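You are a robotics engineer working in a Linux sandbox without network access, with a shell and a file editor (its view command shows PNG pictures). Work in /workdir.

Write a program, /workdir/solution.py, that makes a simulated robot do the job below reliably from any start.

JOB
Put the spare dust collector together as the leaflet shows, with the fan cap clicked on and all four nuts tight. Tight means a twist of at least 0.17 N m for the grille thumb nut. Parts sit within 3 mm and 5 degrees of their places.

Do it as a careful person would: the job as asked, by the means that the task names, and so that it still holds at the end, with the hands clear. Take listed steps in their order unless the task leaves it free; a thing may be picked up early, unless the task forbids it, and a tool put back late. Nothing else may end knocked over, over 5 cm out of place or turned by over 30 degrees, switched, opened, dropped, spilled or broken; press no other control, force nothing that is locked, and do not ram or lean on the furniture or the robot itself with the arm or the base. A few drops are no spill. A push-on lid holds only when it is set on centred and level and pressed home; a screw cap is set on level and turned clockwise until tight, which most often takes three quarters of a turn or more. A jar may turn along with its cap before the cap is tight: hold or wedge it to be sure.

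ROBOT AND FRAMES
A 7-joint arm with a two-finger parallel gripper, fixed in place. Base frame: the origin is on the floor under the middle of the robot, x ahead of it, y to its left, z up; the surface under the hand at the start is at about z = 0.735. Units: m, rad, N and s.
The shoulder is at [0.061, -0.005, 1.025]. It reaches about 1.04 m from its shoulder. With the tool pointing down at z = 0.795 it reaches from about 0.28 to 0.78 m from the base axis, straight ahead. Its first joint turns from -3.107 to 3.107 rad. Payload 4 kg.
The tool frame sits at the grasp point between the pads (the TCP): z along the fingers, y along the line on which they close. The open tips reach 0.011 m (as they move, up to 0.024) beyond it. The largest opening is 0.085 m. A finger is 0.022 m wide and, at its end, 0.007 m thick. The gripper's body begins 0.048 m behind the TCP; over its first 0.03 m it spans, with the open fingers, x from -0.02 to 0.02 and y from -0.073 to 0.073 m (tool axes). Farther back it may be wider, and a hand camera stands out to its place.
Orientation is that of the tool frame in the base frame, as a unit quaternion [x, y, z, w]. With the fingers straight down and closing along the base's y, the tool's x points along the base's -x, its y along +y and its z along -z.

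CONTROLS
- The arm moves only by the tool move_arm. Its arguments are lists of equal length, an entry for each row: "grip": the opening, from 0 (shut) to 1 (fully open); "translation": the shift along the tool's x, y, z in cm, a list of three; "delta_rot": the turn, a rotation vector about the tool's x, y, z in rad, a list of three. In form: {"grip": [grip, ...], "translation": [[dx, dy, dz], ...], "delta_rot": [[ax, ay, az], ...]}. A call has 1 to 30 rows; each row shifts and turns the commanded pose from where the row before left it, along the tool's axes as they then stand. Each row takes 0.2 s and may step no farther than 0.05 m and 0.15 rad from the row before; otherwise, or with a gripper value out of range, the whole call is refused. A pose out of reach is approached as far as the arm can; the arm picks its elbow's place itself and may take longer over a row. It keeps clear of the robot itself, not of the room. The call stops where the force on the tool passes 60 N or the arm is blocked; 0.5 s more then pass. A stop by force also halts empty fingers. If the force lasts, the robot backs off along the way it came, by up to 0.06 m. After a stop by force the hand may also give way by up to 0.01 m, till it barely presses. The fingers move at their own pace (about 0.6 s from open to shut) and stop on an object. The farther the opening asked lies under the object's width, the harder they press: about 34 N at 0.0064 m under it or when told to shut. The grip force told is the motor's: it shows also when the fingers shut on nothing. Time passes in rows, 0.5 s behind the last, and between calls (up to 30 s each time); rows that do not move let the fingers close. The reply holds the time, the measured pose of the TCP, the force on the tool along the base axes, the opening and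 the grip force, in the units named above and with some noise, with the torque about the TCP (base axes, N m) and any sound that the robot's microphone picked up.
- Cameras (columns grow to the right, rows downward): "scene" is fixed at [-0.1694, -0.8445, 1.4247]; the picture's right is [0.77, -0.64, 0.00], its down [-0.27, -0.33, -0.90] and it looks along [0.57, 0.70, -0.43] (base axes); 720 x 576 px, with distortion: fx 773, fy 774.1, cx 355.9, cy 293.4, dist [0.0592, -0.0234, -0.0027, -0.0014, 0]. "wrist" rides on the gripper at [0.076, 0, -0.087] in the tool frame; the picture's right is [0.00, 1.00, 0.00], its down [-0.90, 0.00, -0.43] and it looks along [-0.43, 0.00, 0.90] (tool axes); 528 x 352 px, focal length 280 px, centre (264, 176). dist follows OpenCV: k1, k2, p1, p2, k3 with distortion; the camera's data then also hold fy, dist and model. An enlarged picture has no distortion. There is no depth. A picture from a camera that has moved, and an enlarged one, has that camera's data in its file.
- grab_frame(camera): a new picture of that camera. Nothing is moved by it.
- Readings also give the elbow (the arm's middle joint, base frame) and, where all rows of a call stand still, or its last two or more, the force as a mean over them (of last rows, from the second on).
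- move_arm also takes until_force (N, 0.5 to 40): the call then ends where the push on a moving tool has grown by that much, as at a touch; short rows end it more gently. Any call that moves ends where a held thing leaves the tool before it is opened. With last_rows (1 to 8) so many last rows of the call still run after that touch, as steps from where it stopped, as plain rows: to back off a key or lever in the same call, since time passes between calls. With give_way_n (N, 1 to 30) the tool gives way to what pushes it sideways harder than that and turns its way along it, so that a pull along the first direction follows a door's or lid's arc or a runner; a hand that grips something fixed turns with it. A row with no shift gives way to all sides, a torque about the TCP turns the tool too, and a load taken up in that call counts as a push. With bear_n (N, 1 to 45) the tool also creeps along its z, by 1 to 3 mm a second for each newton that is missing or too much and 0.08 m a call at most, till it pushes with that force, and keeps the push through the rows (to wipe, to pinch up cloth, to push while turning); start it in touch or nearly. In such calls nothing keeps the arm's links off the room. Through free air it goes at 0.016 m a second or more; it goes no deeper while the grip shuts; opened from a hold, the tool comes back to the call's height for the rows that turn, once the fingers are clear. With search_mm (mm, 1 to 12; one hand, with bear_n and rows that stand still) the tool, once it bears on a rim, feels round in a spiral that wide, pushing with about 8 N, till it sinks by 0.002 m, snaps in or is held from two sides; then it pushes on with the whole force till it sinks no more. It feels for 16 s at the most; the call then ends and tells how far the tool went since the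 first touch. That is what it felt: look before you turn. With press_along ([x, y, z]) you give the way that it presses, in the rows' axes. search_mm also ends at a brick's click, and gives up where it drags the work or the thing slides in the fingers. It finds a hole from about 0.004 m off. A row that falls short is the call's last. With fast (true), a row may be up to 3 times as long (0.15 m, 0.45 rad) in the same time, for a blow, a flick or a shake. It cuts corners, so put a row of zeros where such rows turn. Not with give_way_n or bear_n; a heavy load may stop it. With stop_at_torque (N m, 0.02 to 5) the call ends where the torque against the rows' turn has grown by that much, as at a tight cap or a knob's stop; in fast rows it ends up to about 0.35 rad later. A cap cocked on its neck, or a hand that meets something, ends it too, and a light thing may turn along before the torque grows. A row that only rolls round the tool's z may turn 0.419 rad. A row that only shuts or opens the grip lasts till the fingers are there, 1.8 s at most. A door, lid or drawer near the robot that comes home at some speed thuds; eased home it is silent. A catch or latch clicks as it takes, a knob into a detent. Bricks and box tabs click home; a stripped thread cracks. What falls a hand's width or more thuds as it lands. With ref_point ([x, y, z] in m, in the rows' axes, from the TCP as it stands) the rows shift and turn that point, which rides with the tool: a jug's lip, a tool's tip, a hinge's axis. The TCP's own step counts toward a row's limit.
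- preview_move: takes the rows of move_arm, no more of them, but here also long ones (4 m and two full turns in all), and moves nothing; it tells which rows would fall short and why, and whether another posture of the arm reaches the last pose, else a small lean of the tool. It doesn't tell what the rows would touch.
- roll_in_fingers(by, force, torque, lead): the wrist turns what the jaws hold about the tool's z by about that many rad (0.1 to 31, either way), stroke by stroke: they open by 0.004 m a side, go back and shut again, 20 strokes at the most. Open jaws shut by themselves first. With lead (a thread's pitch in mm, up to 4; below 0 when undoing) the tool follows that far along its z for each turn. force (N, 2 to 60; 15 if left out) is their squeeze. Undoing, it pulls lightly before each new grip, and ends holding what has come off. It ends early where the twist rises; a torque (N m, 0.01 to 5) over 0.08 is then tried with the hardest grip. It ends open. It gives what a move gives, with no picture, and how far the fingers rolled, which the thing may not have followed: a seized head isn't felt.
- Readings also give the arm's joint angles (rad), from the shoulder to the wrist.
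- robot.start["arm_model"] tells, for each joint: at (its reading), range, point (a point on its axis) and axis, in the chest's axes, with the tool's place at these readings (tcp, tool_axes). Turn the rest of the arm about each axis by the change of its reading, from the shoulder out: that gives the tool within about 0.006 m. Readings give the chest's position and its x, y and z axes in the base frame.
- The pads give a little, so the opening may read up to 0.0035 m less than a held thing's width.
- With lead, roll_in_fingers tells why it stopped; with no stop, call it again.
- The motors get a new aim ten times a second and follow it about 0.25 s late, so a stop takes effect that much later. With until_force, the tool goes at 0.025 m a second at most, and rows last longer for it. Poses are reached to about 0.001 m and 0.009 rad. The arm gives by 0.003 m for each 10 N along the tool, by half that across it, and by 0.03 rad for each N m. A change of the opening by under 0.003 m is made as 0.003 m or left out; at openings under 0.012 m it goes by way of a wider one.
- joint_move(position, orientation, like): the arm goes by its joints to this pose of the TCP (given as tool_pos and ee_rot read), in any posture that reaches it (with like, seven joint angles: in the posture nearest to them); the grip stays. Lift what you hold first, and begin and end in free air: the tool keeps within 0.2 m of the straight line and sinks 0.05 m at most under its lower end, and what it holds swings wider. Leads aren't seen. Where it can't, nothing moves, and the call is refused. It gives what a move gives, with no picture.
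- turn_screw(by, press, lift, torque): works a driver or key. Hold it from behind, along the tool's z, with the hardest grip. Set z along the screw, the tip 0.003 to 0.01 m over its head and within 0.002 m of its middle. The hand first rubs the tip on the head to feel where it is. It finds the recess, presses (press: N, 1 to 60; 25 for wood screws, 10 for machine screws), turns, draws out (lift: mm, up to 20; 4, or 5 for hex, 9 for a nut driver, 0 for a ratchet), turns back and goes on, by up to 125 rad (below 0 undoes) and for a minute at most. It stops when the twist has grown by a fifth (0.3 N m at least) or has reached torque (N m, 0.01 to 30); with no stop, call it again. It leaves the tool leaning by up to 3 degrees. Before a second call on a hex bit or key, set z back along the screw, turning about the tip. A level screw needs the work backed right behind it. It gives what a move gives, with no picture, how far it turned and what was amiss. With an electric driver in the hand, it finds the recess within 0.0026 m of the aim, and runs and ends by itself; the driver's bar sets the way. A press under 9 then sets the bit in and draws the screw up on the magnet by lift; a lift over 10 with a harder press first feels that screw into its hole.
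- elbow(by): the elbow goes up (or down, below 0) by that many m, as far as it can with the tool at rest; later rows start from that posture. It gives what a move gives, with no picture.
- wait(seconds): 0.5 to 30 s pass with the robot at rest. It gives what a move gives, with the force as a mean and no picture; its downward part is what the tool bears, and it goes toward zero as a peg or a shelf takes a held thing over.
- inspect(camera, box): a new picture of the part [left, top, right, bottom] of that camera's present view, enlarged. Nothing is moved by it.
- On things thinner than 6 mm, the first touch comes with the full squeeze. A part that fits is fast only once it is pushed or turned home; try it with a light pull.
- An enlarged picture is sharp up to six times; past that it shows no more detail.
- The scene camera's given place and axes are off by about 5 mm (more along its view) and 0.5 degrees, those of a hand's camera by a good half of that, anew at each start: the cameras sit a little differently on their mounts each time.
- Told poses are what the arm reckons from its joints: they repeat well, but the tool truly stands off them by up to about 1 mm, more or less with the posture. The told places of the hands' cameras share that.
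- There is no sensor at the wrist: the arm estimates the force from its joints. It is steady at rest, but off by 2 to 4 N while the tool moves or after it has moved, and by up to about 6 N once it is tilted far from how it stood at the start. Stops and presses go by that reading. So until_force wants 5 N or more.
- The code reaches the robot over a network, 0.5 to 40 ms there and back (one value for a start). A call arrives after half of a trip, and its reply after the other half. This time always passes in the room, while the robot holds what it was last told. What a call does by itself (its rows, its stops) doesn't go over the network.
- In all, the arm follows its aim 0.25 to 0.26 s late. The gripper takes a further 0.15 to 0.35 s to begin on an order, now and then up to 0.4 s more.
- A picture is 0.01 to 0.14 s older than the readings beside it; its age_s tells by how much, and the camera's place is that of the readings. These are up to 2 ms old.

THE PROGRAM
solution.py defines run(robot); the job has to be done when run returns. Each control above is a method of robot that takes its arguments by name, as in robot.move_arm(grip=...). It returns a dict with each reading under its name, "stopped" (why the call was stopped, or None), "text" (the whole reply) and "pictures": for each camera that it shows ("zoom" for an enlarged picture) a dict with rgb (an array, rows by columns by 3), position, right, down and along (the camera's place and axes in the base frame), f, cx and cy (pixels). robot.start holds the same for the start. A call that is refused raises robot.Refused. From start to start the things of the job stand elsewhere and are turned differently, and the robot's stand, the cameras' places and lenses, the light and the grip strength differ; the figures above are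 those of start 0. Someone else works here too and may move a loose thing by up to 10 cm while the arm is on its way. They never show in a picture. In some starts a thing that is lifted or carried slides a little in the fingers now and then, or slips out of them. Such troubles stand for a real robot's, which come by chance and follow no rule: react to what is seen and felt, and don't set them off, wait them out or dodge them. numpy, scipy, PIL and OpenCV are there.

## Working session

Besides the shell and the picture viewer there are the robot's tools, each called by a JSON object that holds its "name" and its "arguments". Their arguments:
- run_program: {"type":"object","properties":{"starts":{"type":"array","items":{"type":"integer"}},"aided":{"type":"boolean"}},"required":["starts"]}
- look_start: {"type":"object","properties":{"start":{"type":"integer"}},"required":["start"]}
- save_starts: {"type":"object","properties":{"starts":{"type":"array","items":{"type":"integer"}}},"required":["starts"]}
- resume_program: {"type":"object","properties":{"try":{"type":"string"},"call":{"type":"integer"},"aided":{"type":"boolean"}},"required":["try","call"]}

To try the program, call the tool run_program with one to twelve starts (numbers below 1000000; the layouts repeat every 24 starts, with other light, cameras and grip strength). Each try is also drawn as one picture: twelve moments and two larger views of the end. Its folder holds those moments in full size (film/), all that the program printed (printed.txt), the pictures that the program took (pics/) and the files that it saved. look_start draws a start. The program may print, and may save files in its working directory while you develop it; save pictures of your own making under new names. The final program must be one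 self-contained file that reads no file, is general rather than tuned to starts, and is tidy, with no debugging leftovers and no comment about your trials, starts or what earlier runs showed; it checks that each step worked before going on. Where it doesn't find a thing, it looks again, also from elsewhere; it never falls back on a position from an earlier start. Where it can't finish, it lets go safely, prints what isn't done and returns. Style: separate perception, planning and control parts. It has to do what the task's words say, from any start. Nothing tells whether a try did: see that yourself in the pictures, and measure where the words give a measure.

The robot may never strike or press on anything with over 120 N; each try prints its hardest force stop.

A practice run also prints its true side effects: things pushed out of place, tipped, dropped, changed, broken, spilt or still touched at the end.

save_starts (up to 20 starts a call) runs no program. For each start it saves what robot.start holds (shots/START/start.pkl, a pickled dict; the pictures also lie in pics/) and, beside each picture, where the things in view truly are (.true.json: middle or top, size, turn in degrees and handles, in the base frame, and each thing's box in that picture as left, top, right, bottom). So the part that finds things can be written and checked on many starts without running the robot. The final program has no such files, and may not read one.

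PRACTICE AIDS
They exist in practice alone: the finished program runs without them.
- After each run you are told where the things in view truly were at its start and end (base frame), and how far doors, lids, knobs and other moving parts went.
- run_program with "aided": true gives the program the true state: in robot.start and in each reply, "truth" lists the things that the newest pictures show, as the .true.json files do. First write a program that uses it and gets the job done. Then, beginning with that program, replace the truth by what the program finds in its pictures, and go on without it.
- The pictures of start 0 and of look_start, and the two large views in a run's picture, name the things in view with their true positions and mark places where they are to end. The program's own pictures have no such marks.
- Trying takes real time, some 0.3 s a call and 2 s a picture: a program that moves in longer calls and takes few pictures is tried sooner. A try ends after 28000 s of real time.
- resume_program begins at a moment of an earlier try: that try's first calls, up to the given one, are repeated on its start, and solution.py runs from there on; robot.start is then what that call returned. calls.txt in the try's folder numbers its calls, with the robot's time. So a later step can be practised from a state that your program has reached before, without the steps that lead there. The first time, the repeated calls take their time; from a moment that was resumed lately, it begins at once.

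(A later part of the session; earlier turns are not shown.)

```bash
cd /workdir; cat src/l_observer.py src/m_hand.py
```

```text
# Camera distance, spin, and the arcs' radii, span and spacing, for a first and a closer search.
SURVEYS = ((0.42, 1.57, (0.53, 0.80), 0.85, 0.17), (0.32, -1.57, (0.40, 0.62, 0.84), 1.15, 0.15))


class Observer:
    """Brings the hand camera to things and keeps the scene's estimates up to date."""

    def __init__(self, arm, scene):
        self.arm, self.reach, self.scene = arm, arm.reach, scene

    def match(self, part, view, search):
        others = [(other.kind, other.pose) for other in self.scene.near(part.middle, 0.13, [part])]
        return match(part.kind, view, part.pose, search, others)

    def sight(self, part, search, margin=8 * MM):
        """Take a picture of a part from where the camera is and lay its model on it."""
        view = self.arm.picture(part.pose(part.kind.skin), margin)
        return self.match(part, view, search), view

    def look_at(self, point, distance, spins=None, look=-UP):
        if spins is None:
            spin = self.reach.lean_and_spin(self.arm.aim)[1]
            spins = sorted((0.0, -1.3, 1.3, -2.3, 2.3), key=lambda other: abs(other - spin))
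        tool = viewpoint(self.scene, self.reach, point, distance, spins, look)
        if tool is not None:
            self.arm.travel(tool)
        return tool is not None

    def others(self, point, distance):
        return [(part.kind, part.pose) for part in self.scene.near(point, distance)]

    def examine(self, part):
        """Look closely, from three sides, at what may be a part. Returns the merit and the part."""
        kind, others, views = part.kind, self.others(part.middle, 0.12), []
        way = 0.4 * yawed(self.reach.bearing(part.middle))[:, 1]
        if kind.hollows and abs(part.pose.R[2, 2]) < 0.5:
            way = 0.8 * part.pose.R[:, 2] * (1, 1, 0)
        for side in (0, 1, -1):
            if self.look_at(part.middle, 0.2 + kind.radius, look=unit(side * way - UP)):
                views.append(self.arm.picture(part.pose(kind.skin), 12 * MM))
                if side == 0:
                    merit, part = agreed(kind, part.pose, spread((3, 3, 4), (4, 4, 4)), views, others)
                    if merit < 0.4 or not has_tones(kind, part.pose, views[0], others):
                        return 0.0, part
        return likeliest(kind, part.pose, views, others) if views else (0.0, part)

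    def adopt(self, parts):
        """Add the one of these that a close look shows best to the scene. Returns whether one is real."""
        best, least = None, 0.58
        for part in parts:
            merit, part = self.examine(part)
            if merit > least:
                best, least = part, merit
            if merit > 0.8:
                break
        if best is not None:
            self.scene.add(best)
        return best is not None

    def trace(self, kind, point, guesses):
        """Look for a part near a point, first at the guessed poses. Returns whether it is found."""
        high = any(part.fitted for part in self.scene.near(point, 0.05))
        point = np.r_[point[:2], TABLE + (40 if high else 10) * MM]
        across = yawed(self.reach.bearing(point))[:, 1]
        views = [self.arm.picture([point], 85 * MM + kind.radius) for slant in (0.0, 0.3, -0.3)
                 if self.look_at(point, 0.3 + kind.radius, look=unit(slant * across - UP))]
        parts = [Part(kind, pose, spread(3, 4)) for pose in guesses]
        return self.adopt(parts + (suspects(kind, views, self.others(point, 0.17)) if views else []))

    def search(self, kinds, points, distance, spins, thorough):
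        """Look at the points for missing parts of these kinds. Returns whether all are found.

        A thorough search looks at all points and for upright parts; another ends at its find.
        """
        def wanted():
            return [kind for kind in self.scene.missing() if kind in kinds]

        seen = []
        for point in points:
            if wanted() and self.look_at(point, distance, spins):
                view = self.arm.picture()
                self.scene.ground.add(view)
                seen += [one for kind in wanted() for tilt in kind.tilts[:1 if thorough else None]
                         if tilt != FLIPPED for one in sightings(kind, view, tilt)
                         if self.scene.ground.spans(one.middle, 0.15)]
                while not thorough and (chosen := self.scene.pick_out(seen)):
                    seen.remove(chosen[0])
                    self.adopt(chosen[:1])
        for part in self.scene.pick_out(seen):
            self.scene.add(part)
        return not wanted()

    def survey(self, kinds, near=None):
        """Search the whole table, or outward from a point, and then more closely."""
        for distance, spin, *arcs in SURVEYS:
            points = [point for point in survey_points(self.scene, self.reach, *arcs)
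                      if self.scene.ground.spans(point, 0.12)]
            if near is not None:
                points = [np.r_[near[:2], TABLE], *sorted(points, key=lambda point: norm(point - near))]
            if self.search(kinds, points, distance, (spin, -spin), thorough=near is None):
                return True
        return False

    def map_ground(self, points):
        for point in points:
            if self.look_at(point, 0.42, (1.57, -1.57)):
                self.scene.ground.add(self.arm.picture())

    def find_stand(self, housing):
        """Measure the leaflet's stand, which leans behind the housing, from pairs of views."""
        for offset in (0.0, 0.3, -0.3):
            views = []
            for side in (-0.05, 0.05):
                bearing = self.reach.bearing(housing.middle) + offset + side
                point = self.reach.point(bearing, self.reach.radius(housing.middle) + 0.25, TABLE + 0.13)
                if self.look_at(point, 0.44, (0.0,), unit(0.62 * yawed(bearing)[:, 0] - UP)):
                    views.append(self.arm.picture([point], 0.22))
            if len(views) == 2:
                self.scene.stand = leaflet_stand(stereo_points(*views))
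                if self.scene.stand is not None:
                    return

    def study(self, housing):
        """Go round the housing to calibrate the camera and to tell the wall with the switch."""
        seen, signs = [], np.zeros(4)
        for slant in (0.55, 0.8):
            outward = [housing.pose.yaw + (k - 1) * math.pi / 2 for k in range(4)]
            sides = [wrap(angle - self.reach.bearing(housing.middle)) for angle in outward]
            spin = self.reach.lean_and_spin(self.arm.aim)[1]
            for k in np.argsort(np.array(sides) * -math.copysign(1, spin)):
                look = -math.sin(slant) * yawed(outward[k])[:, 0] - math.cos(slant) * UP
                if self.look_at(housing.middle, 0.33, [np.clip(sides[k], -2.3, 2.3)], look):
                    found, view = self.sight(housing, spread(5, 1.5), 15 * MM)
                    found = match(HOUSING, view, found.pose, spread(2, 1))
                    if found.support > 0.6:
                        seen.append((view, found))
                        signs += [wall_sign(wall, view) for wall in HOUSING.alike(found.pose)]
            if len(seen) >= 3 and (signs.max() > 0 or (signs < 0).sum() == 3):
                self.arm.mount, pose = calibrate(housing.pose, seen)
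                housing.pose = HOUSING.alike(pose)[signs.argmax()]
                return
        raise Setback("the housing does not show well enough")

    def move_assembly(self, base, before):
        """Move all that is fitted along with one of its parts."""
        motion = base.pose @ before.inverse()
        for part in self.scene.parts:
            if part.fitted and part is not base:
                part.carry(motion)

    def follow_assembly(self, base, anew=True):
        """Measure a fitted part, and so the whole assembly. Returns whether it showed."""
        if anew:
            base.covariance = spread((3, 3, 0.5), (0.15, 0.15, 2))
        before = base.pose
        found, view = self.sight(base, spread((3, 3, 1.5), (0.5, 0.5, 2)), 5 * MM)
        if found.support < 0.55 or found.share < 0.015:
            return False
        base.fuse(found, view)
        self.move_assembly(base, before)
        return True

    def seek_assembly(self):
        """Find the assembly, which may have moved, by its topmost wide part. Returns whether it showed."""
        top = [part for kind in (HOUSING, FRAME, GRILLE) for part in self.scene.of_kind(kind, True)][-1]
        before = top.pose
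        for spin in (1.3, -1.3, 0.0):
            if not self.look_at(top.middle, 0.4, [spin]):
                continue
            view = self.arm.picture(top.pose(top.kind.skin), 0.1)
            inside = [(part.kind, before.inverse() @ part.pose) for part in self.scene.parts
                      if part.fitted and part is not top]
            guesses = [Pose(pose.p, yawed(before.yaw + wrap(pose.yaw - before.yaw, math.pi / 2)))
                       for _, pose in proposals(top.kind, view, before.p[2], 3)]
            found = max((match(top.kind, view, guess, spread((2, 2, 1), (0.3, 0.3, 3)),
                               [(kind, guess @ pose) for kind, pose in inside])
                         for guess in [before, *guesses]), key=lambda found: found.support)
            if found.support > 0.6 and found.share > 0.2:
                top.pose = Pose.flat(*found.pose.p[:2], before.p[2], found.pose.yaw)
                self.move_assembly(top, before)
                return True
        return False


STROKE_SPIN = 2.6
SIDEWAYS_STIFFNESS = 3.0 / MM


class Hand:
    """Takes parts, carries them, sets them down and turns nuts."""

    def __init__(self, arm, scene, observer):
        self.arm, self.reach, self.scene, self.observer = arm, arm.reach, scene, observer
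        self.held = self.grasp = self.anchor = self.origin = None

    def sync(self, tool):
        """Move the held part along with the tool."""
        if self.held is not None:
            self.held.carry(tool @ self.anchor.inverse())
            self.anchor = tool

    def holds(self):
        """Whether something keeps the fingers from closing as far as they were told to."""
        return self.held is not None and self.arm.squeeze > 5 and self.arm.width > self.arm.opening + 0.6 * MM

    def tool_for(self, place):
        """The tool pose that puts the held part at a place."""
        return place @ self.held.pose.inverse() @ self.anchor

    def approach(self, part, grasp):
        """Come over a part and measure it from as nearly above as keeps it in view."""
        tool = hovering(part.pose @ grasp.tool, grasp.opening)
        ahead = np.interp(grasp.pitch, (-0.6, 0.0, 0.6, 1.0), (0.0, 0.7, 0.7, 0.0))
        above = self.reach.drawn_in(tool.shifted(ahead * (part.middle - tool(CAMERA.p)) * (1, 1, 0)))
        others = self.scene.near(above.p, 0.15)
        if min(self.scene.clearance(above.toward(tool, share), grasp.opening, others)
               for share in (0.0, 0.3, 0.6)) < 10 * MM:
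            above = self.reach.drawn_in(above.raised(TRAVEL_HEIGHT + 25 * MM - above.p[2]))
        self.arm.travel(above)
        part.covariance = resting(part.kind, 3)
        found, view = self.observer.sight(part, part.covariance)
        if found.support < 0.6:
            raise Setback(f"the {part.kind.name} is not where it was")
        part.fuse(found, view)

    def take(self, part, grasp):
        self.arm.opening = grasp.opening
        height = TRAVEL_HEIGHT + 30 * MM
        if not part.fallen:
            self.approach(part, grasp)
            height = self.arm.aim.p[2]
        tool = part.pose @ grasp.tool
        over = hovering(tool, grasp.opening)
        self.arm.travel(over, max(over.p[2], height))
        if not self.arm.follow([tool], 5 * MM, until_force=7):
            self.scene.ground.mark(footprints(tool, grasp.opening))
            raise Setback(f"the fingers met something beside the {part.kind.name}")
        found, view = self.observer.sight(part, part.covariance + resting(part.kind, 2, 1))
        if found.support < 0.45:
            raise Setback(f"the {part.kind.name} is not between the fingers")
        part.fuse(found, view)
        self.held, self.grasp, self.anchor, self.origin = part, grasp, view.tool, tool
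        miss = (part.pose @ grasp.tool).p - view.tool.p
        if norm(miss) > 1.2 * MM:
            self.origin = tool.shifted(miss)
            self.arm.follow([self.origin], 2 * MM, until_force=7)
            self.anchor = self.arm.pose
        self.arm.set_opening(grasp.grip.width - grasp.grip.squeeze)
        self.arm.snapped = False
        self.centre_held()
        if not self.holds() or self.arm.width > grasp.grip.width + 3 * MM + 10 * MM * abs(grasp.skew):
            self.let_go()
            self.scene.ground.mark(footprints(tool, grasp.opening))
            raise Setback(f"the fingers do not close on the {part.kind.name}")

    def centre_held(self):
        """The pads have pushed the part to their middle and squared it up."""
        part, tool = self.held, self.anchor
        pinch = part.pose(self.grasp.pinch)
        across = part.pose.R @ self.grasp.square.R[:, 1]
        part.pose = part.pose.turned(turn_of(turn_between(across, tool.R[:, 1])), pinch)
        part.pose = part.pose.shifted(tool.R[:, 1] * ((tool.p - pinch) @ tool.R[:, 1]))
        loose = 1 + 20 * abs(self.grasp.skew)
        part.covariance = part.covariance + loose ** 2 * spread((0.25, 0.4, 0.25), (0.4, 0.6, 0.6), tool.R)

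    def lift(self):
        self.arm.follow([self.arm.aim.raised(20 * MM)], 8 * MM)
        self.check_held()

    def check_held(self):
        """Look at the part in the fingers and take note of how it sits there."""
        part = self.held
        self.sync(self.arm.pose)
        view = self.arm.picture(part.pose(part.kind.skin), 8 * MM)
        self.sync(view.tool)
        for scale in (1, 2.5):
            slide = scale ** 2 * spread((2.5, 0.7, 3.5), (1.5, 5, 2), view.tool.R)
            found = self.observer.match(part, view, part.covariance + slide)
            if found.support > 0.6:
                break
        if found.support < 0.45 or not self.holds():
            raise Setback(f"the {part.kind.name} has left the fingers")
        if part.surprise(found, view) > 3.5:
            part.covariance = part.covariance + slide
        part.fuse(found, view)

    def carry(self, place):
        """Bring the held part to a place, low over the other things so that a fall would be short."""
        kind = self.held.kind
        hanging = self.anchor.p[2] - self.held.pose(kind.skin)[:, 2].min()
        height = HOVER_HEIGHT + 8 * MM + 0.15 * kind.radius + hanging
        try:
            self.arm.travel(self.tool_for(place), height, self.held)
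        finally:
            self.sync(self.arm.pose)

    def move(self, place):
        """Bring the held part straight to a place nearby."""
        arrived = self.arm.follow([self.reach.drawn_in(self.tool_for(place))], 15 * MM, 0.08)
        self.sync(self.arm.pose)
        if not arrived:
            raise Setback(f"the {self.held.kind.name} was stopped on its way")

    def lower(self, place, marks, force=7):
        """Go down to a place, slowly past the marked heights. Returns the height that is left."""
        target = self.tool_for(place)
        height, poses = self.arm.aim.p[2] - target.p[2], []
        while height > -1.5 * MM:
            slow = any(-4 * MM < height - mark < 7 * MM for mark in marks)
            height = max(height - (1.5 if slow else 5) * MM, -1.5 * MM)
            poses.append(target.raised(height))
        self.arm.follow(poses, until_force=force)
        self.sync(self.arm.pose)
        return self.arm.pose.p[2] - target.p[2]

    def feel_for(self, place):
        """Feel round for the seat on whose rim the held part stands. Returns the height that is left."""
        self.arm.rest(3, bear_n=8, search_mm=3, press_along=(-self.arm.aim.R[2]).tolist())
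        self.sync(self.arm.pose)
        return self.held.pose.p[2] - place.p[2]

    def let_go(self, back=0.0):
        """Open the fingers and leave, first backward by so much if the part is to topple."""
        self.arm.set_opening(max(self.grasp.grip.width, self.arm.width) + 6 * MM)
        self.held = None
        if back:
            self.arm.follow([self.reach.drawn_in(self.arm.aim @ Pose((0, 0, -back)))], 10 * MM)
        self.rise(60 * MM)

    def rise(self, height):
        self.arm.follow([self.reach.drawn_in(self.arm.aim.raised(share * height))
                         for share in (0.15, 0.35, 0.65, 1.0)])

    def put_back(self):
        """Set what the fingers may still hold down where it was taken."""
        if self.holds():
            self.carry((self.origin @ self.anchor.inverse() @ self.held.pose).raised(30 * MM))
            self.arm.follow([self.origin], 2 * MM, until_force=7)
            self.sync(self.arm.pose)
            self.let_go()
        self.held = None

    def press(self, point):
        """Push on a point with the shut fingertips, harder and harder until something snaps."""
        spin = self.reach.lean_and_spin(self.arm.aim)[1]
        tool = self.reach.upright(point + tip_reach(0) * UP, np.clip(spin, -2.3, 2.3))
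        self.arm.travel(tool.raised(60 * MM), tool.p[2] + 60 * MM)
        self.arm.set_opening(0)
        self.arm.follow([tool.raised(10 * MM)])
        self.arm.rest(3)
        unloaded = self.arm.force
        self.arm.follow([tool.raised(-5 * MM)], MM, until_force=7)
        self.arm.rest(3)
        for _ in range(14):
            push = self.arm.force - unloaded
            if self.arm.snapped or self.arm.stopped or push[2] > 49:
                break
            step = np.r_[push[:2] / SIDEWAYS_STIFFNESS, -(5 if push[2] < 35 else 2.5) * MM]
            self.arm.rows([self.arm.aim.shifted(step * share) for share in (0.5, 1, 1, 1)], free=False)
        self.arm.follow([tool.raised(15 * MM)], 10 * MM)
        self.rise(60 * MM)

    def roll(self, angle, swing=0.41):
        """Turn the tool about its own axis, clockwise from above for an angle over 0."""
        count = math.ceil(abs(angle) / swing)
        if not self.arm.rows([self.arm.aim @ Pose(R=yawed(angle * (k + 1) / count)) for k in range(count)]):
            raise Setback("the hand was stopped in its turn")

    def straddle(self, stud):
        """Come down with open fingers round the nut on a stud."""
        self.arm.opening = 36 * MM
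        self.arm.travel(self.reach.drawn_in(screwing_pose(self.reach, stud, STROKE_SPIN, 25 * MM)))

    def run_down(self, stud, strokes):
        """Turn a nut with a light grip, which slips once the nut is down."""
        if not self.arm.follow([screwing_pose(self.reach, stud, STROKE_SPIN, MM)], 4 * MM, until_force=7):
            raise Setback("the fingers met something beside the nut")
        for _ in range(strokes):
            self.arm.set_opening(21.5 * MM)
            self.arm.follow([screwing_pose(self.reach, stud, STROKE_SPIN)])
            self.roll(2 * STROKE_SPIN)
            self.arm.set_opening(32 * MM)
            self.arm.follow([screwing_pose(self.reach, stud, -STROKE_SPIN, MM)])
            self.roll(-2 * STROKE_SPIN)

    def tighten(self, stud, torque):
        """Give a nut a last twist with the hardest grip. Returns whether that met the torque."""
        self.arm.follow([screwing_pose(self.reach, stud, STROKE_SPIN)])
        self.arm.set_opening(0)
        self.roll(0.4, 0.1)
        self.arm.set_opening(32 * MM)
        self.arm.order("roll_in_fingers", by=0.6, torque=torque, lead=1.0)
        self.arm.opening = 36 * MM
        return "rose to the torque" in self.arm.text
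```

```bash
cd /workdir; cat src/p_job.py; cat dev/debug.py; cat tools/build.sh
```

```text
# =============================================================================
# The job
# =============================================================================

TRIES = 8
TIGHT = 0.17  # N m


class Failure(Exception):
    """The job cannot be taken any further."""


class Seat:
    """Where the leaflet puts a part: at a point of its base part (sizes in mm).

    Counted from there, the part is brought to the height `rise`, first meets the assembly at
    `entry` and is let go at `short`.
    """

    def __init__(self, kind, base, at, rise, entry, short=0.0):
        self.kind, self.base, self.at = kind, base, Pose(np.array(at) * MM)
        self.rise, self.entry, self.short = rise * MM, entry * MM, short * MM
        self.part, self.tried, self.done = None, False, False


def leaflet():
    return [Seat(MOTOR, HOUSING, (0, 0, 11.5), 30, 6),
            Seat(FAN, MOTOR, (0, 0, 20), 40, 23),
            Seat(CAP, MOTOR, (0, 0, 37), 25, 6, 2),
            *[Seat(SLEEVE, HOUSING, (x, y, 11.5), 100, 87.5, 15.5) for x, y in STUDS],
            Seat(FRAME, HOUSING, (0, 0, 61.5), 50, 37.5),
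            *[Seat(FILTER, FRAME, (x, 0, 5), 45, 5) for x in (-36, 36)],
            Seat(GRILLE, FRAME, (0, 0, 23), 27, 14.5),
            *[Seat(NUT, GRILLE, (x, y, 3), 24, 11.5, 6.3) for x, y in STUDS],
            Seat(REST, GRILLE, (0, 62, 3), 25, 10.7)]


class Job:
    """Takes the leaflet's steps in their order and tries a step anew after a setback."""

    def __init__(self, robot):
        self.scene = Scene()
        self.arm = Arm(robot, self.scene)
        self.reach, self.start = self.arm.reach, self.arm.pose.p
        self.observer = Observer(self.arm, self.scene)
        self.hand = Hand(self.arm, self.scene, self.observer)
        self.seats = leaflet()
        self.part, self.astray = None, False

    def do(self):
        self.arm.unwind()
        self.attempt(self.find_housing)
        self.attempt(self.find_parts)
        self.attempt(self.bring_housing_near)
        for seat in self.seats:
            self.attempt(self.install, seat)

    def attempt(self, step, *arguments):
        for left in reversed(range(TRIES)):
            try:
                self.recover()
                step(*arguments)
                self.part, self.astray = None, False
                return
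            except Setback as setback:
                if not left:
                    raise Failure(str(setback)) from setback

    def recover(self):
        """After a setback, free the hand and find the assembly and the part that it was working on."""
        part = self.part
        if part is None:
            return
        self.hand.put_back()
        self.hand.rise(max(0.0, TRAVEL_HEIGHT + 30 * MM - self.arm.pose.p[2]))
        if self.astray:
            self.arm.set_opening(50 * MM)
            self.astray = not self.observer.seek_assembly()
        if not part.fitted and part in self.scene.parts:
            self.find_again(part)
        self.part = None

    def find_again(self, part):
        """Forget how a loose part lies and look for it anew; it may have dropped into a seat."""
        self.scene.parts.remove(part)
        self.arm.set_opening(50 * MM)
        guesses = [self.seated(seat, part.pose) for seat in self.seats
                   if seat.kind is part.kind and not seat.part and self.scene.of_kind(seat.base, True)]
        guesses = [pose for pose in guesses if norm((pose.p - part.middle)[:2]) < 30 * MM]
        if not self.observer.trace(part.kind, part.middle, guesses):
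            self.observer.survey([part.kind], part.middle)

    def fitted(self, kind):
        return self.scene.of_kind(kind, True)[0]

    def place_of(self, seat):
        return self.fitted(seat.base).pose @ seat.at

    def find_housing(self):
        self.scene.parts = []
        if not self.observer.survey([HOUSING], self.reach.point(0.15, 0.57, TABLE)):
            raise Failure("the housing was not found")
        housing = self.scene.parts[0]
        self.observer.study(housing)
        housing.fitted = True
        self.observer.find_stand(housing)

    def find_parts(self):
        self.scene.ground = Ground()
        self.observer.survey(KINDS)
        self.scene.ground.known = [self.start, *(part.middle for part in self.scene.parts)]

    def bring_housing_near(self):
        """Slide the housing toward the base if a nut could not be turned where it stands."""
        housing = self.fitted(HOUSING)
        if studs_in_reach(self.reach, housing.pose):
            return
        self.part, self.astray = housing, True
        places = nearer_places(self.scene, self.reach, housing)[:3]
        moves = level_moves(HOUSING, rough=True)
        transfers = (plan_transfer(self.scene, self.reach, housing, moves, [place], 0.0) for place in places)
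        transfer = next(filter(None, transfers), None)
        if transfer is None:
            raise Failure("the housing cannot be brought within reach")
        self.hand.take(housing, transfer.grasp)
        self.arm.follow([self.hand.tool_for(transfer.place)], 4 * MM, 0.03, until_force=20)
        self.hand.sync(self.arm.pose)
        housing.pose = Pose.flat(*housing.pose.p[:2], TABLE, housing.pose.yaw)
        self.hand.let_go()
        if not self.observer.seek_assembly() or not studs_in_reach(self.reach, housing.pose):
            raise Setback("the housing does not stand within reach")

    def choose(self, seat):
        """The loose part to take for a seat and how, after righting it or bringing it nearer if need be."""
        kind, moves = seat.kind, level_moves(seat.kind)
        for _ in range(8):
            if not self.scene.of_kind(kind, False) and not self.observer.survey([kind], self.start):
                raise Failure(f"no {kind.name} was found")
            parts = self.scene.of_kind(kind, False)
            fallen = [part for part in parts if part.fallen]
            if fallen and self.fetch(fallen):
                continue
            places, rise = kind.alike(self.place_of(seat).raised(seat.short), 12), seat.rise - seat.short
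            plans = [(part, plan_transfer(self.scene, self.reach, part, moves, places, rise))
                     for part in parts if not part.fallen]
            plans = [plan for plan in plans if plan[1] is not None]
            if plans:
                return min(plans, key=lambda plan: plan[1].cost)
            if not self.fetch(parts):
                break
        self.part = next(iter(self.scene.of_kind(kind, False)), None)
        raise Setback(f"the {kind.name} cannot be taken")

    def fetch(self, parts):
        """Set one of the parts on a free spot, as upright as can be. Returns whether one was in reach."""
        for part in parts:
            if not free_spots(self.scene, self.reach, part):
                self.observer.map_ground(survey_points(self.scene, self.reach, (0.42, 0.6), 1.0, 0.22))
            places = [Pose.flat(*spot, k * math.pi / 6)
                      for spot in free_spots(self.scene, self.reach, part) for k in range(12)]
            moves = righting_moves(part) if part.fallen else level_moves(part.kind, rough=True)
            transfer = plan_transfer(self.scene, self.reach, part, moves, places, 60 * MM)
            if transfer is not None:
                break
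        else:
            return False
        self.part, fallen = part, part.fallen
        self.hand.take(part, transfer.grasp)
        self.hand.lift()
        self.hand.carry(transfer.place.raised(30 * MM))
        self.hand.check_held()
        self.hand.move(transfer.place.raised(15 * MM))
        self.hand.lower(transfer.place, [0.0, 4 * MM])
        self.hand.let_go(2 * part.kind.radius if part.fallen else 0.0)
        if fallen:
            self.find_again(part)
        else:
            part.pose = Pose.flat(*part.pose.p[:2], TABLE + 2 * MM, part.pose.yaw)
        self.part = None
        return True

    def measure_seat(self, seat):
        """Measure the assembly from over a seat, looking past a wide part on both sides."""
        base, part = self.fitted(seat.base), self.hand.held
        if part is None or not part.kind.wide:
            return self.observer.follow_assembly(base)
        seen, middle = False, part.pose
        for side in (-1, 1):
            self.hand.move(middle.shifted(side * 55 * MM * self.arm.aim.R[:, 1] * (1, 1, 0)))
            seen |= self.observer.follow_assembly(base, not seen)
        return seen

    def install(self, seat):
        """One step of the leaflet, taken up where an earlier try left off."""
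        there = [part for part in self.scene.of_kind(seat.kind, False) if self.lies_in(seat, part.pose)]
        self.check_fitted(seat, seat.part or (there[0] if there else self.fit(seat)))
        if seat.kind is CAP:
            self.click(seat)
        elif seat.kind is NUT:
            self.screw(seat)
        seat.done = True

    def fit(self, seat):
        """Take a loose part and set it into its seat. Returns the part."""
        part, transfer = self.choose(seat)
        self.part, doubted = part, seat.tried
        turned = self.place_of(seat).raised(seat.short).inverse() @ transfer.place

        def place(height):
            return self.place_of(seat).raised(height) @ turned

        self.hand.take(part, transfer.grasp)
        self.hand.lift()
        clear = max(seat.rise, TABLE + 111 * MM - place(0).p[2])
        self.hand.carry(place(clear))
        self.hand.check_held()
        self.astray = seat.tried = True
        if not self.measure_seat(seat) and not doubted:
            raise Setback(f"the seat of the {seat.kind.name} does not show")
        self.hand.move(place(clear))
        if clear > seat.rise + 5 * MM:
            self.hand.move(place(seat.rise))
            self.measure_seat(seat)
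        self.insert(seat, place)
        self.hand.let_go()
        return part

    def insert(self, seat, place):
        """Lower the held part into its seat; where it catches, feel for the way in or look again."""
        for _ in range(3):
            self.hand.move(place(seat.entry + 7 * MM))
            left = self.hand.lower(place(seat.short), [seat.entry - seat.short, 0.0])
            if left > 1.7 * MM and self.hand.holds():
                left = self.hand.lower(place(seat.short), [left])
            if left > 1.7 * MM and self.hand.holds():
                left = self.hand.feel_for(place(seat.short))
            if left < 2.5 * MM and self.hand.holds():
                return
            self.hand.move(self.hand.held.pose.raised(seat.rise - seat.short - left))
            self.hand.check_held()
            self.measure_seat(seat)
            self.hand.move(place(seat.rise))
        raise Setback(f"the {seat.kind.name} does not go into its seat")

    def seated(self, seat, pose):
        """The pose of a part in the seat, as it is before any pressing or screwing, nearest to this one."""
        place = self.place_of(seat).raised(seat.short if seat.kind in (CAP, NUT) else 0.0)
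        if seat.kind in (FAN, CAP, SLEEVE, NUT):
            return place @ Pose(R=yawed(pose.yaw - place.yaw))
        return seat.kind.nearest_like(place, pose.yaw)

    def lies_in(self, seat, pose):
        change = change_between(seat.kind, self.seated(seat, pose), pose)
        lowest = -4 * MM - (seat.short if seat.kind is NUT else 0.0)
        return norm(change[:2]) < 2.5 * MM and lowest < change[2] < 2.5 * MM and norm(change[3:]) < 0.05

    def check_fitted(self, seat, part):
        """Look whether the part that was let go lies in its seat."""
        self.part, self.astray = part, True
        part.fitted, seat.part = False, None
        for again in (False, True):
            if again and self.observer.look_at(part.middle, 0.18 + part.kind.radius):
                self.measure_seat(seat)
            part.pose = self.seated(seat, part.pose)
            part.covariance = spread((0.7, 0.7, 2.5), (0.7, 0.7, 2))
            found, view = self.observer.sight(part, part.covariance)
            if found.support > 0.5 and self.lies_in(seat, found.pose):
                part.covariance = spread(0.5, 0.4)
                part.fuse(found, view)
                # Later seats count from the part's axes, so these have to be the housing's.
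                part.pose = part.kind.nearest_like(part.pose, self.place_of(seat).yaw)
                part.fitted, seat.part = True, part
                return
        raise Setback(f"the {seat.kind.name} does not lie in its seat")

    def click(self, seat):
        """Press the cap home, unless it has clicked as it was set on."""
        if not self.arm.snapped:
            self.hand.press(seat.part.pose((0, 0, CAP.height)))
        if not self.arm.snapped:
            raise Setback("the fan cap did not click")
        seat.part.pose = self.place_of(seat)

    def screw(self, seat):
        """Run a nut down its stud and tighten it, with as much twist to spare as the grip can bear."""
        nut = seat.part
        for strokes, spare in ((8, 0.07), (2, 0.05), (3, 0.04), (7, 0.03)):
            self.hand.straddle(self.place_of(seat).p)
            if not self.measure_seat(seat):
                raise Setback("the grille does not show")
            self.hand.run_down(self.place_of(seat).p, strokes)
            self.measure_seat(seat)
            nut.pose = self.place_of(seat).raised(2 * MM)
            found, _ = self.observer.sight(nut, spread((0.4, 0.4, 3), (0.4, 0.4, 10)))
            down = found.support > 0.5 and found.pose.p[2] - self.place_of(seat).p[2] < 1.5 * MM
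            tight = down and self.hand.tighten(self.place_of(seat).p, TIGHT + spare)
            self.hand.rise(25 * MM)
            if tight:
                nut.pose = self.place_of(seat)
                return
        raise Setback("a nut does not get tight")

    def withdraw(self):
        """Put down whatever is held and take the hand clear of the work."""
        try:
            self.hand.put_back()
            self.arm.set_opening(max(self.arm.opening, 36 * MM))
            bearing = np.clip(self.reach.bearing(self.arm.pose.p), -0.3, 0.5)
            self.arm.travel(self.reach.upright(self.reach.point(bearing, 0.45, TABLE + 0.25), 0.0))
        except Setback as setback:
            print(f"The hand could not be cleared: {setback}.")


def run(robot):
    job = Job(robot)
    try:
        job.do()
    except Exception as failure:  # whatever ends the job, the hand still has to let go safely
        print(f"Stopped: {failure}.")
    job.withdraw()
    left = [seat.kind.name for seat in job.seats if not seat.done]
    print(f"Not done: {', '.join(left)}." if left else "The dust collector is assembled.")


# ---- dev only ----
import pickle, time, functools
np.set_printoptions(suppress=True, linewidth=200, precision=2)
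TK={'dust collector housing':HOUSING,'fan motor':MOTOR,'fan wheel':FAN,'fan cap':CAP,'wrist rest':REST,'pleated filter':FILTER,'grille thumb nut':NUT,'spacer sleeve':SLEEVE,'filter frame':FRAME,'slotted grille':GRILLE}
def tpose(t): return Pose.flat(t['centre'][0],t['centre'][1],t['foot_top_z'][0] if t['tilt']<1 else t['centre'][2]-0.009,np.radians(t['yaw']))
DEV={'n':0,'pic':0,'truth':None,'t':0}
def fmt(p): return f'[{p.p[0]*1000:.1f} {p.p[1]*1000:.1f} {(p.p[2]-TABLE)*1000:.1f} y{math.degrees(p.yaw):.1f} t{math.degrees(p.tilt):.1f}]'
LOG=open('log.txt','w'); T0=time.time()
def say(*a): print(f'#{DEV["n"]} t{DEV["t"]:.0f} r{time.time()-T0:.0f}',*a,file=LOG,flush=True)
_read=Arm.read
def read(self,reply):
    _read(self,reply); DEV['t']=reply['t']; DEV['reply']=reply
    extra=[l for l in self.text.split('\n') if l.split(':')[0] not in('t','tool_pos','ee_rot','wrist_force','moment','width','finger_force','joint angles','elbow','chest position','chest axes','mean force','stops so far',"joints allow a turn about the tool's z of")]
    if extra and not reply.get('pictures'): say('   TEXT',' / '.join(extra)[:400],'F',self.force,'w',round(self.width*1000,1),*(['q',self.joints,'elbow',self.elbow] if 'leant' in self.text or 'reach' in self.text else []))
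Arm.read=read
_picture=Arm.picture
def picture(self,*a,**k):
    v=_picture(self,*a,**k); DEV['pic']+=1; v.n=DEV['n']
    pickle.dump(dict(pic={k:x for k,x in DEV['last']['pictures']['zoom'].items() if k!='rgb'},mount=(self.mount.p,self.mount.R),seat=(self.seat.p,self.seat.R),width=self.width,truth=DEV['last'].get('truth')),open(f'v{v.n:03d}.pkl','wb'))
    return v
Arm.picture=picture
_omatch=Observer.match
def omatch(self,part,view,search):
    f=_omatch(self,part,view,search)
    c=change_between(part.kind,part.pose,f.pose)
    say(f'  match v{view.n} {part.kind.name}: sup {f.support:.2f} share {f.share:.2f} d',c[:3]*1000,np.degrees(c[3:]),'surprise %.1f'%(part.surprise(f,view) if f.covariance is not None else -1),fmt(f.pose))
    im=np.ascontiguousarray(view.image[...,::-1].astype(np.uint8))
    others=[(o.kind,o.pose) for o in self.scene.near(part.middle,0.13,[part])]
    P,px,n,sh=model_edges(part.kind,f.pose,view,others)
    if len(P):
        off,g=view.nearest_edges(px,n,3.0)
        for p,gg,o in zip(px,g,off): cv2.circle(im,tuple(np.round(p*8).astype(int)),7,(0,200,0) if gg and abs(o)<1.8 else (0,0,255),-1,cv2.LINE_AA,3)
    cv2.putText(im,f'{view.n} {part.kind.name} {f.support:.2f}',(4,14),0,0.5,(255,0,255),1,cv2.LINE_AA)
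    cv2.imwrite(f'm{view.n:03d}_{part.kind.name.split()[-1]}.jpg',im)
    pickle.dump(dict(kind=part.kind.name,guess=(part.pose.p,part.pose.R),search=search,found=(f.pose.p,f.pose.R),others=[(k.name,p.p,p.R) for k,p in others]),open(f'm{view.n:03d}_{part.kind.name.split()[-1]}.pkl','wb'))
    return f
Observer.match=omatch
def traced(cls,name,show=None):
    fn=getattr(cls,name)
    @functools.wraps(fn)
    def w(self,*a,**k):
        try: r=fn(self,*a,**k)
        except Setback as e:
            say(f'{name} SETBACK',e); raise
        say(name,show(self,r,*a,**k) if show else '')
        return r
    setattr(cls,name,w)
traced(Hand,'take',lambda s,r,part,g:f'{part.kind.name} from tilt {math.degrees(part.pose.tilt):.0f} pitch {math.degrees(g.pitch):.0f} skew {math.degrees(g.skew):.0f} at {g.grip.at*1000} w {s.arm.width*1000:.1f} ff {DEV["reply"]["finger_force"]} in-hand offset {(g.square@s.anchor.inverse()@part.pose).p*1000} {np.degrees(turn_of((g.square@s.anchor.inverse()@part.pose).R))} q {s.arm.joints}')
def truth_near(kind,p):
    c=[t for t in DEV['truth'] or [] if TK.get(t['name']) is kind]
    if not c: return ''
    t=min(c,key=lambda t:norm(np.array(t['centre'])-p)); return f"TRUE {np.array(t['centre'])*1000-(0,0,735)} foot {t['foot_top_z'][0]*1000-735:.0f} yaw {t['yaw']} tilt {t['tilt']}"
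traced(Job,'install',lambda s,r,seat:f'DONE {seat.kind.name} {fmt(seat.part.pose)} '+truth_near(seat.kind,seat.part.middle))
traced(Job,'screw',lambda s,r,seat:f'DONE {fmt(s.fitted(HOUSING).pose)} '+truth_near(NUT,seat.part.middle)+' '+truth_near(HOUSING,seat.part.middle))
traced(Hand,'let_go',lambda s,r,*a:f'lean {math.degrees(math.acos(np.clip(-s.arm.pose.R[2,2],-1,1))):.0f}')
traced(Job,'fetch',lambda s,r,parts:f'{r}')
traced(Job,'find_housing',lambda s,r:f'{fmt(s.fitted(HOUSING).pose)} mount {s.arm.mount.p*1000} stand {s.scene.stand and (s.scene.stand.place.p,s.scene.stand.half,np.degrees(s.scene.stand.place.tilt))}')
traced(Job,'find_parts',lambda s,r:(pickle.dump(dict(parts=[(p.kind.name,p.pose.p,p.pose.R) for p in s.scene.parts],ground=s.scene.ground.map,stand=s.scene.stand and (s.scene.stand.place.p,s.scene.stand.place.R,s.scene.stand.half)),open('scene.pkl','wb')),' '.join(f'{p.kind.name[-4:]}{fmt(p.pose)}' for p in s.scene.parts))[1])
traced(Job,'bring_housing_near',lambda s,r:fmt(s.fitted(HOUSING).pose))
traced(Observer,'seek_assembly'); traced(Observer,'examine',lambda s,r,p:f'{r[0]:.2f} {p.kind.name} mid {r[1].middle*1000-(0,0,735)} y{math.degrees(r[1].pose.yaw):.0f} t{math.degrees(r[1].pose.tilt):.0f} '+truth_near(p.kind,p.middle)); traced(Hand,'put_back'); traced(Arm,'unwind',lambda s,r:f'{s.joints}')
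traced(Hand,'press',lambda s,r,p:f'{s.arm.snapped}'); traced(Job,'click'); traced(Hand,'feel_for',lambda s,r,p:f'left {r*1000:.1f}'); traced(Hand,'tighten',lambda s,r,p,t:f'{r} {t:.2f}'); traced(Hand,'run_down',lambda s,r,*a:f'q {s.arm.joints}')
traced(Hand,'roll',lambda s,r,a,*b:f'{a:.1f} F {s.arm.force} Mz {DEV["reply"]["moment"][2]:.2f} sw {s.reach.swivel(s.arm.pose,s.arm.elbow)[0]:.2f} w {s.arm.width*1000:.1f} ff {DEV["reply"]["finger_force"]}')
traced(Observer,'trace',lambda s,r,kind,p,g:f'{r} {len(g)} {kind.name} near {p*1000} '+('' if r else truth_near(kind,p)))
_suspects=suspects
def suspects(kind,views,others):
    pickle.dump(dict(kind=kind.name,views=[v.n for v in views],others=[(k.name,p.p,p.R) for k,p in others],truth=DEV['truth']),open(f'loc{views[0].n:03d}.pkl','wb'))
    return _suspects(kind,views,others)
_likeliest=likeliest
def likeliest(kind,pose,views,others):
    pickle.dump(dict(kind=kind.name,pose=(pose.p,pose.R),views=[v.n for v in views],others=[(k.name,p.p,p.R) for k,p in others],truth=DEV['truth']),open(f'lik{views[0].n:03d}.pkl','wb'))
    return _likeliest(kind,pose,views,others)
_order=Arm.order
def order(self,name,**k):
    q=self.joints; p=self.pose; t=DEV['t']; sw=self.reach.swivel(self.pose,self.elbow); _order(self,name,**k)
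    if name=='elbow': say('elbow',k,'swivel %.2f -> %.2f'%(sw[0],self.reach.swivel(self.pose,self.elbow)[0]),q[:3],self.joints[:3],'moved %.1f'%(norm(self.pose.p-p.p)*1000),'dt %.1f'%(DEV['t']-t))
Arm.order=order
_do=Job.do
def do(self):
    try: _do(self)
    except Failure as e: say('FAILURE',e); raise
    except Exception:
        import traceback; say('CRASH',traceback.format_exc()); print('CRASH'); raise
Job.do=do
traced(Hand,'lower',lambda s,r,place,*a,**k:f'left {r*1000:.1f} F {s.arm.force} lateral {(s.held.pose.p-place.p)[:2]*1000}')

class Spy:
    def __init__(self,robot):
        self._r=robot; self.start=dict(robot.start); self.Refused=robot.Refused
        if 'wrist' not in self.start.get('pictures',{}): self.start['pictures']={'wrist':dict(rgb=np.zeros((352,528,3)),f=279.5,cx=264.,cy=176.)}
    def __getattr__(self,name):
        fn=getattr(self._r,name)
        def w(**k):
            DEV['n']+=1; r=fn(**k); DEV['last']=r
            if r.get('pictures') and 'truth' in r: DEV['truth']=r['truth']
            return r
        return w
_init=Arm.__init__
Arm.__init__=lambda self,robot,scene:_init(self,Spy(robot),scene)
#!/bin/bash
# usage: build.sh [extra dev file]
cd /workdir; cat src/[a-y]_*.py "$@" > solution.py; python3 -m py_compile solution.py && wc -l solution.py
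```

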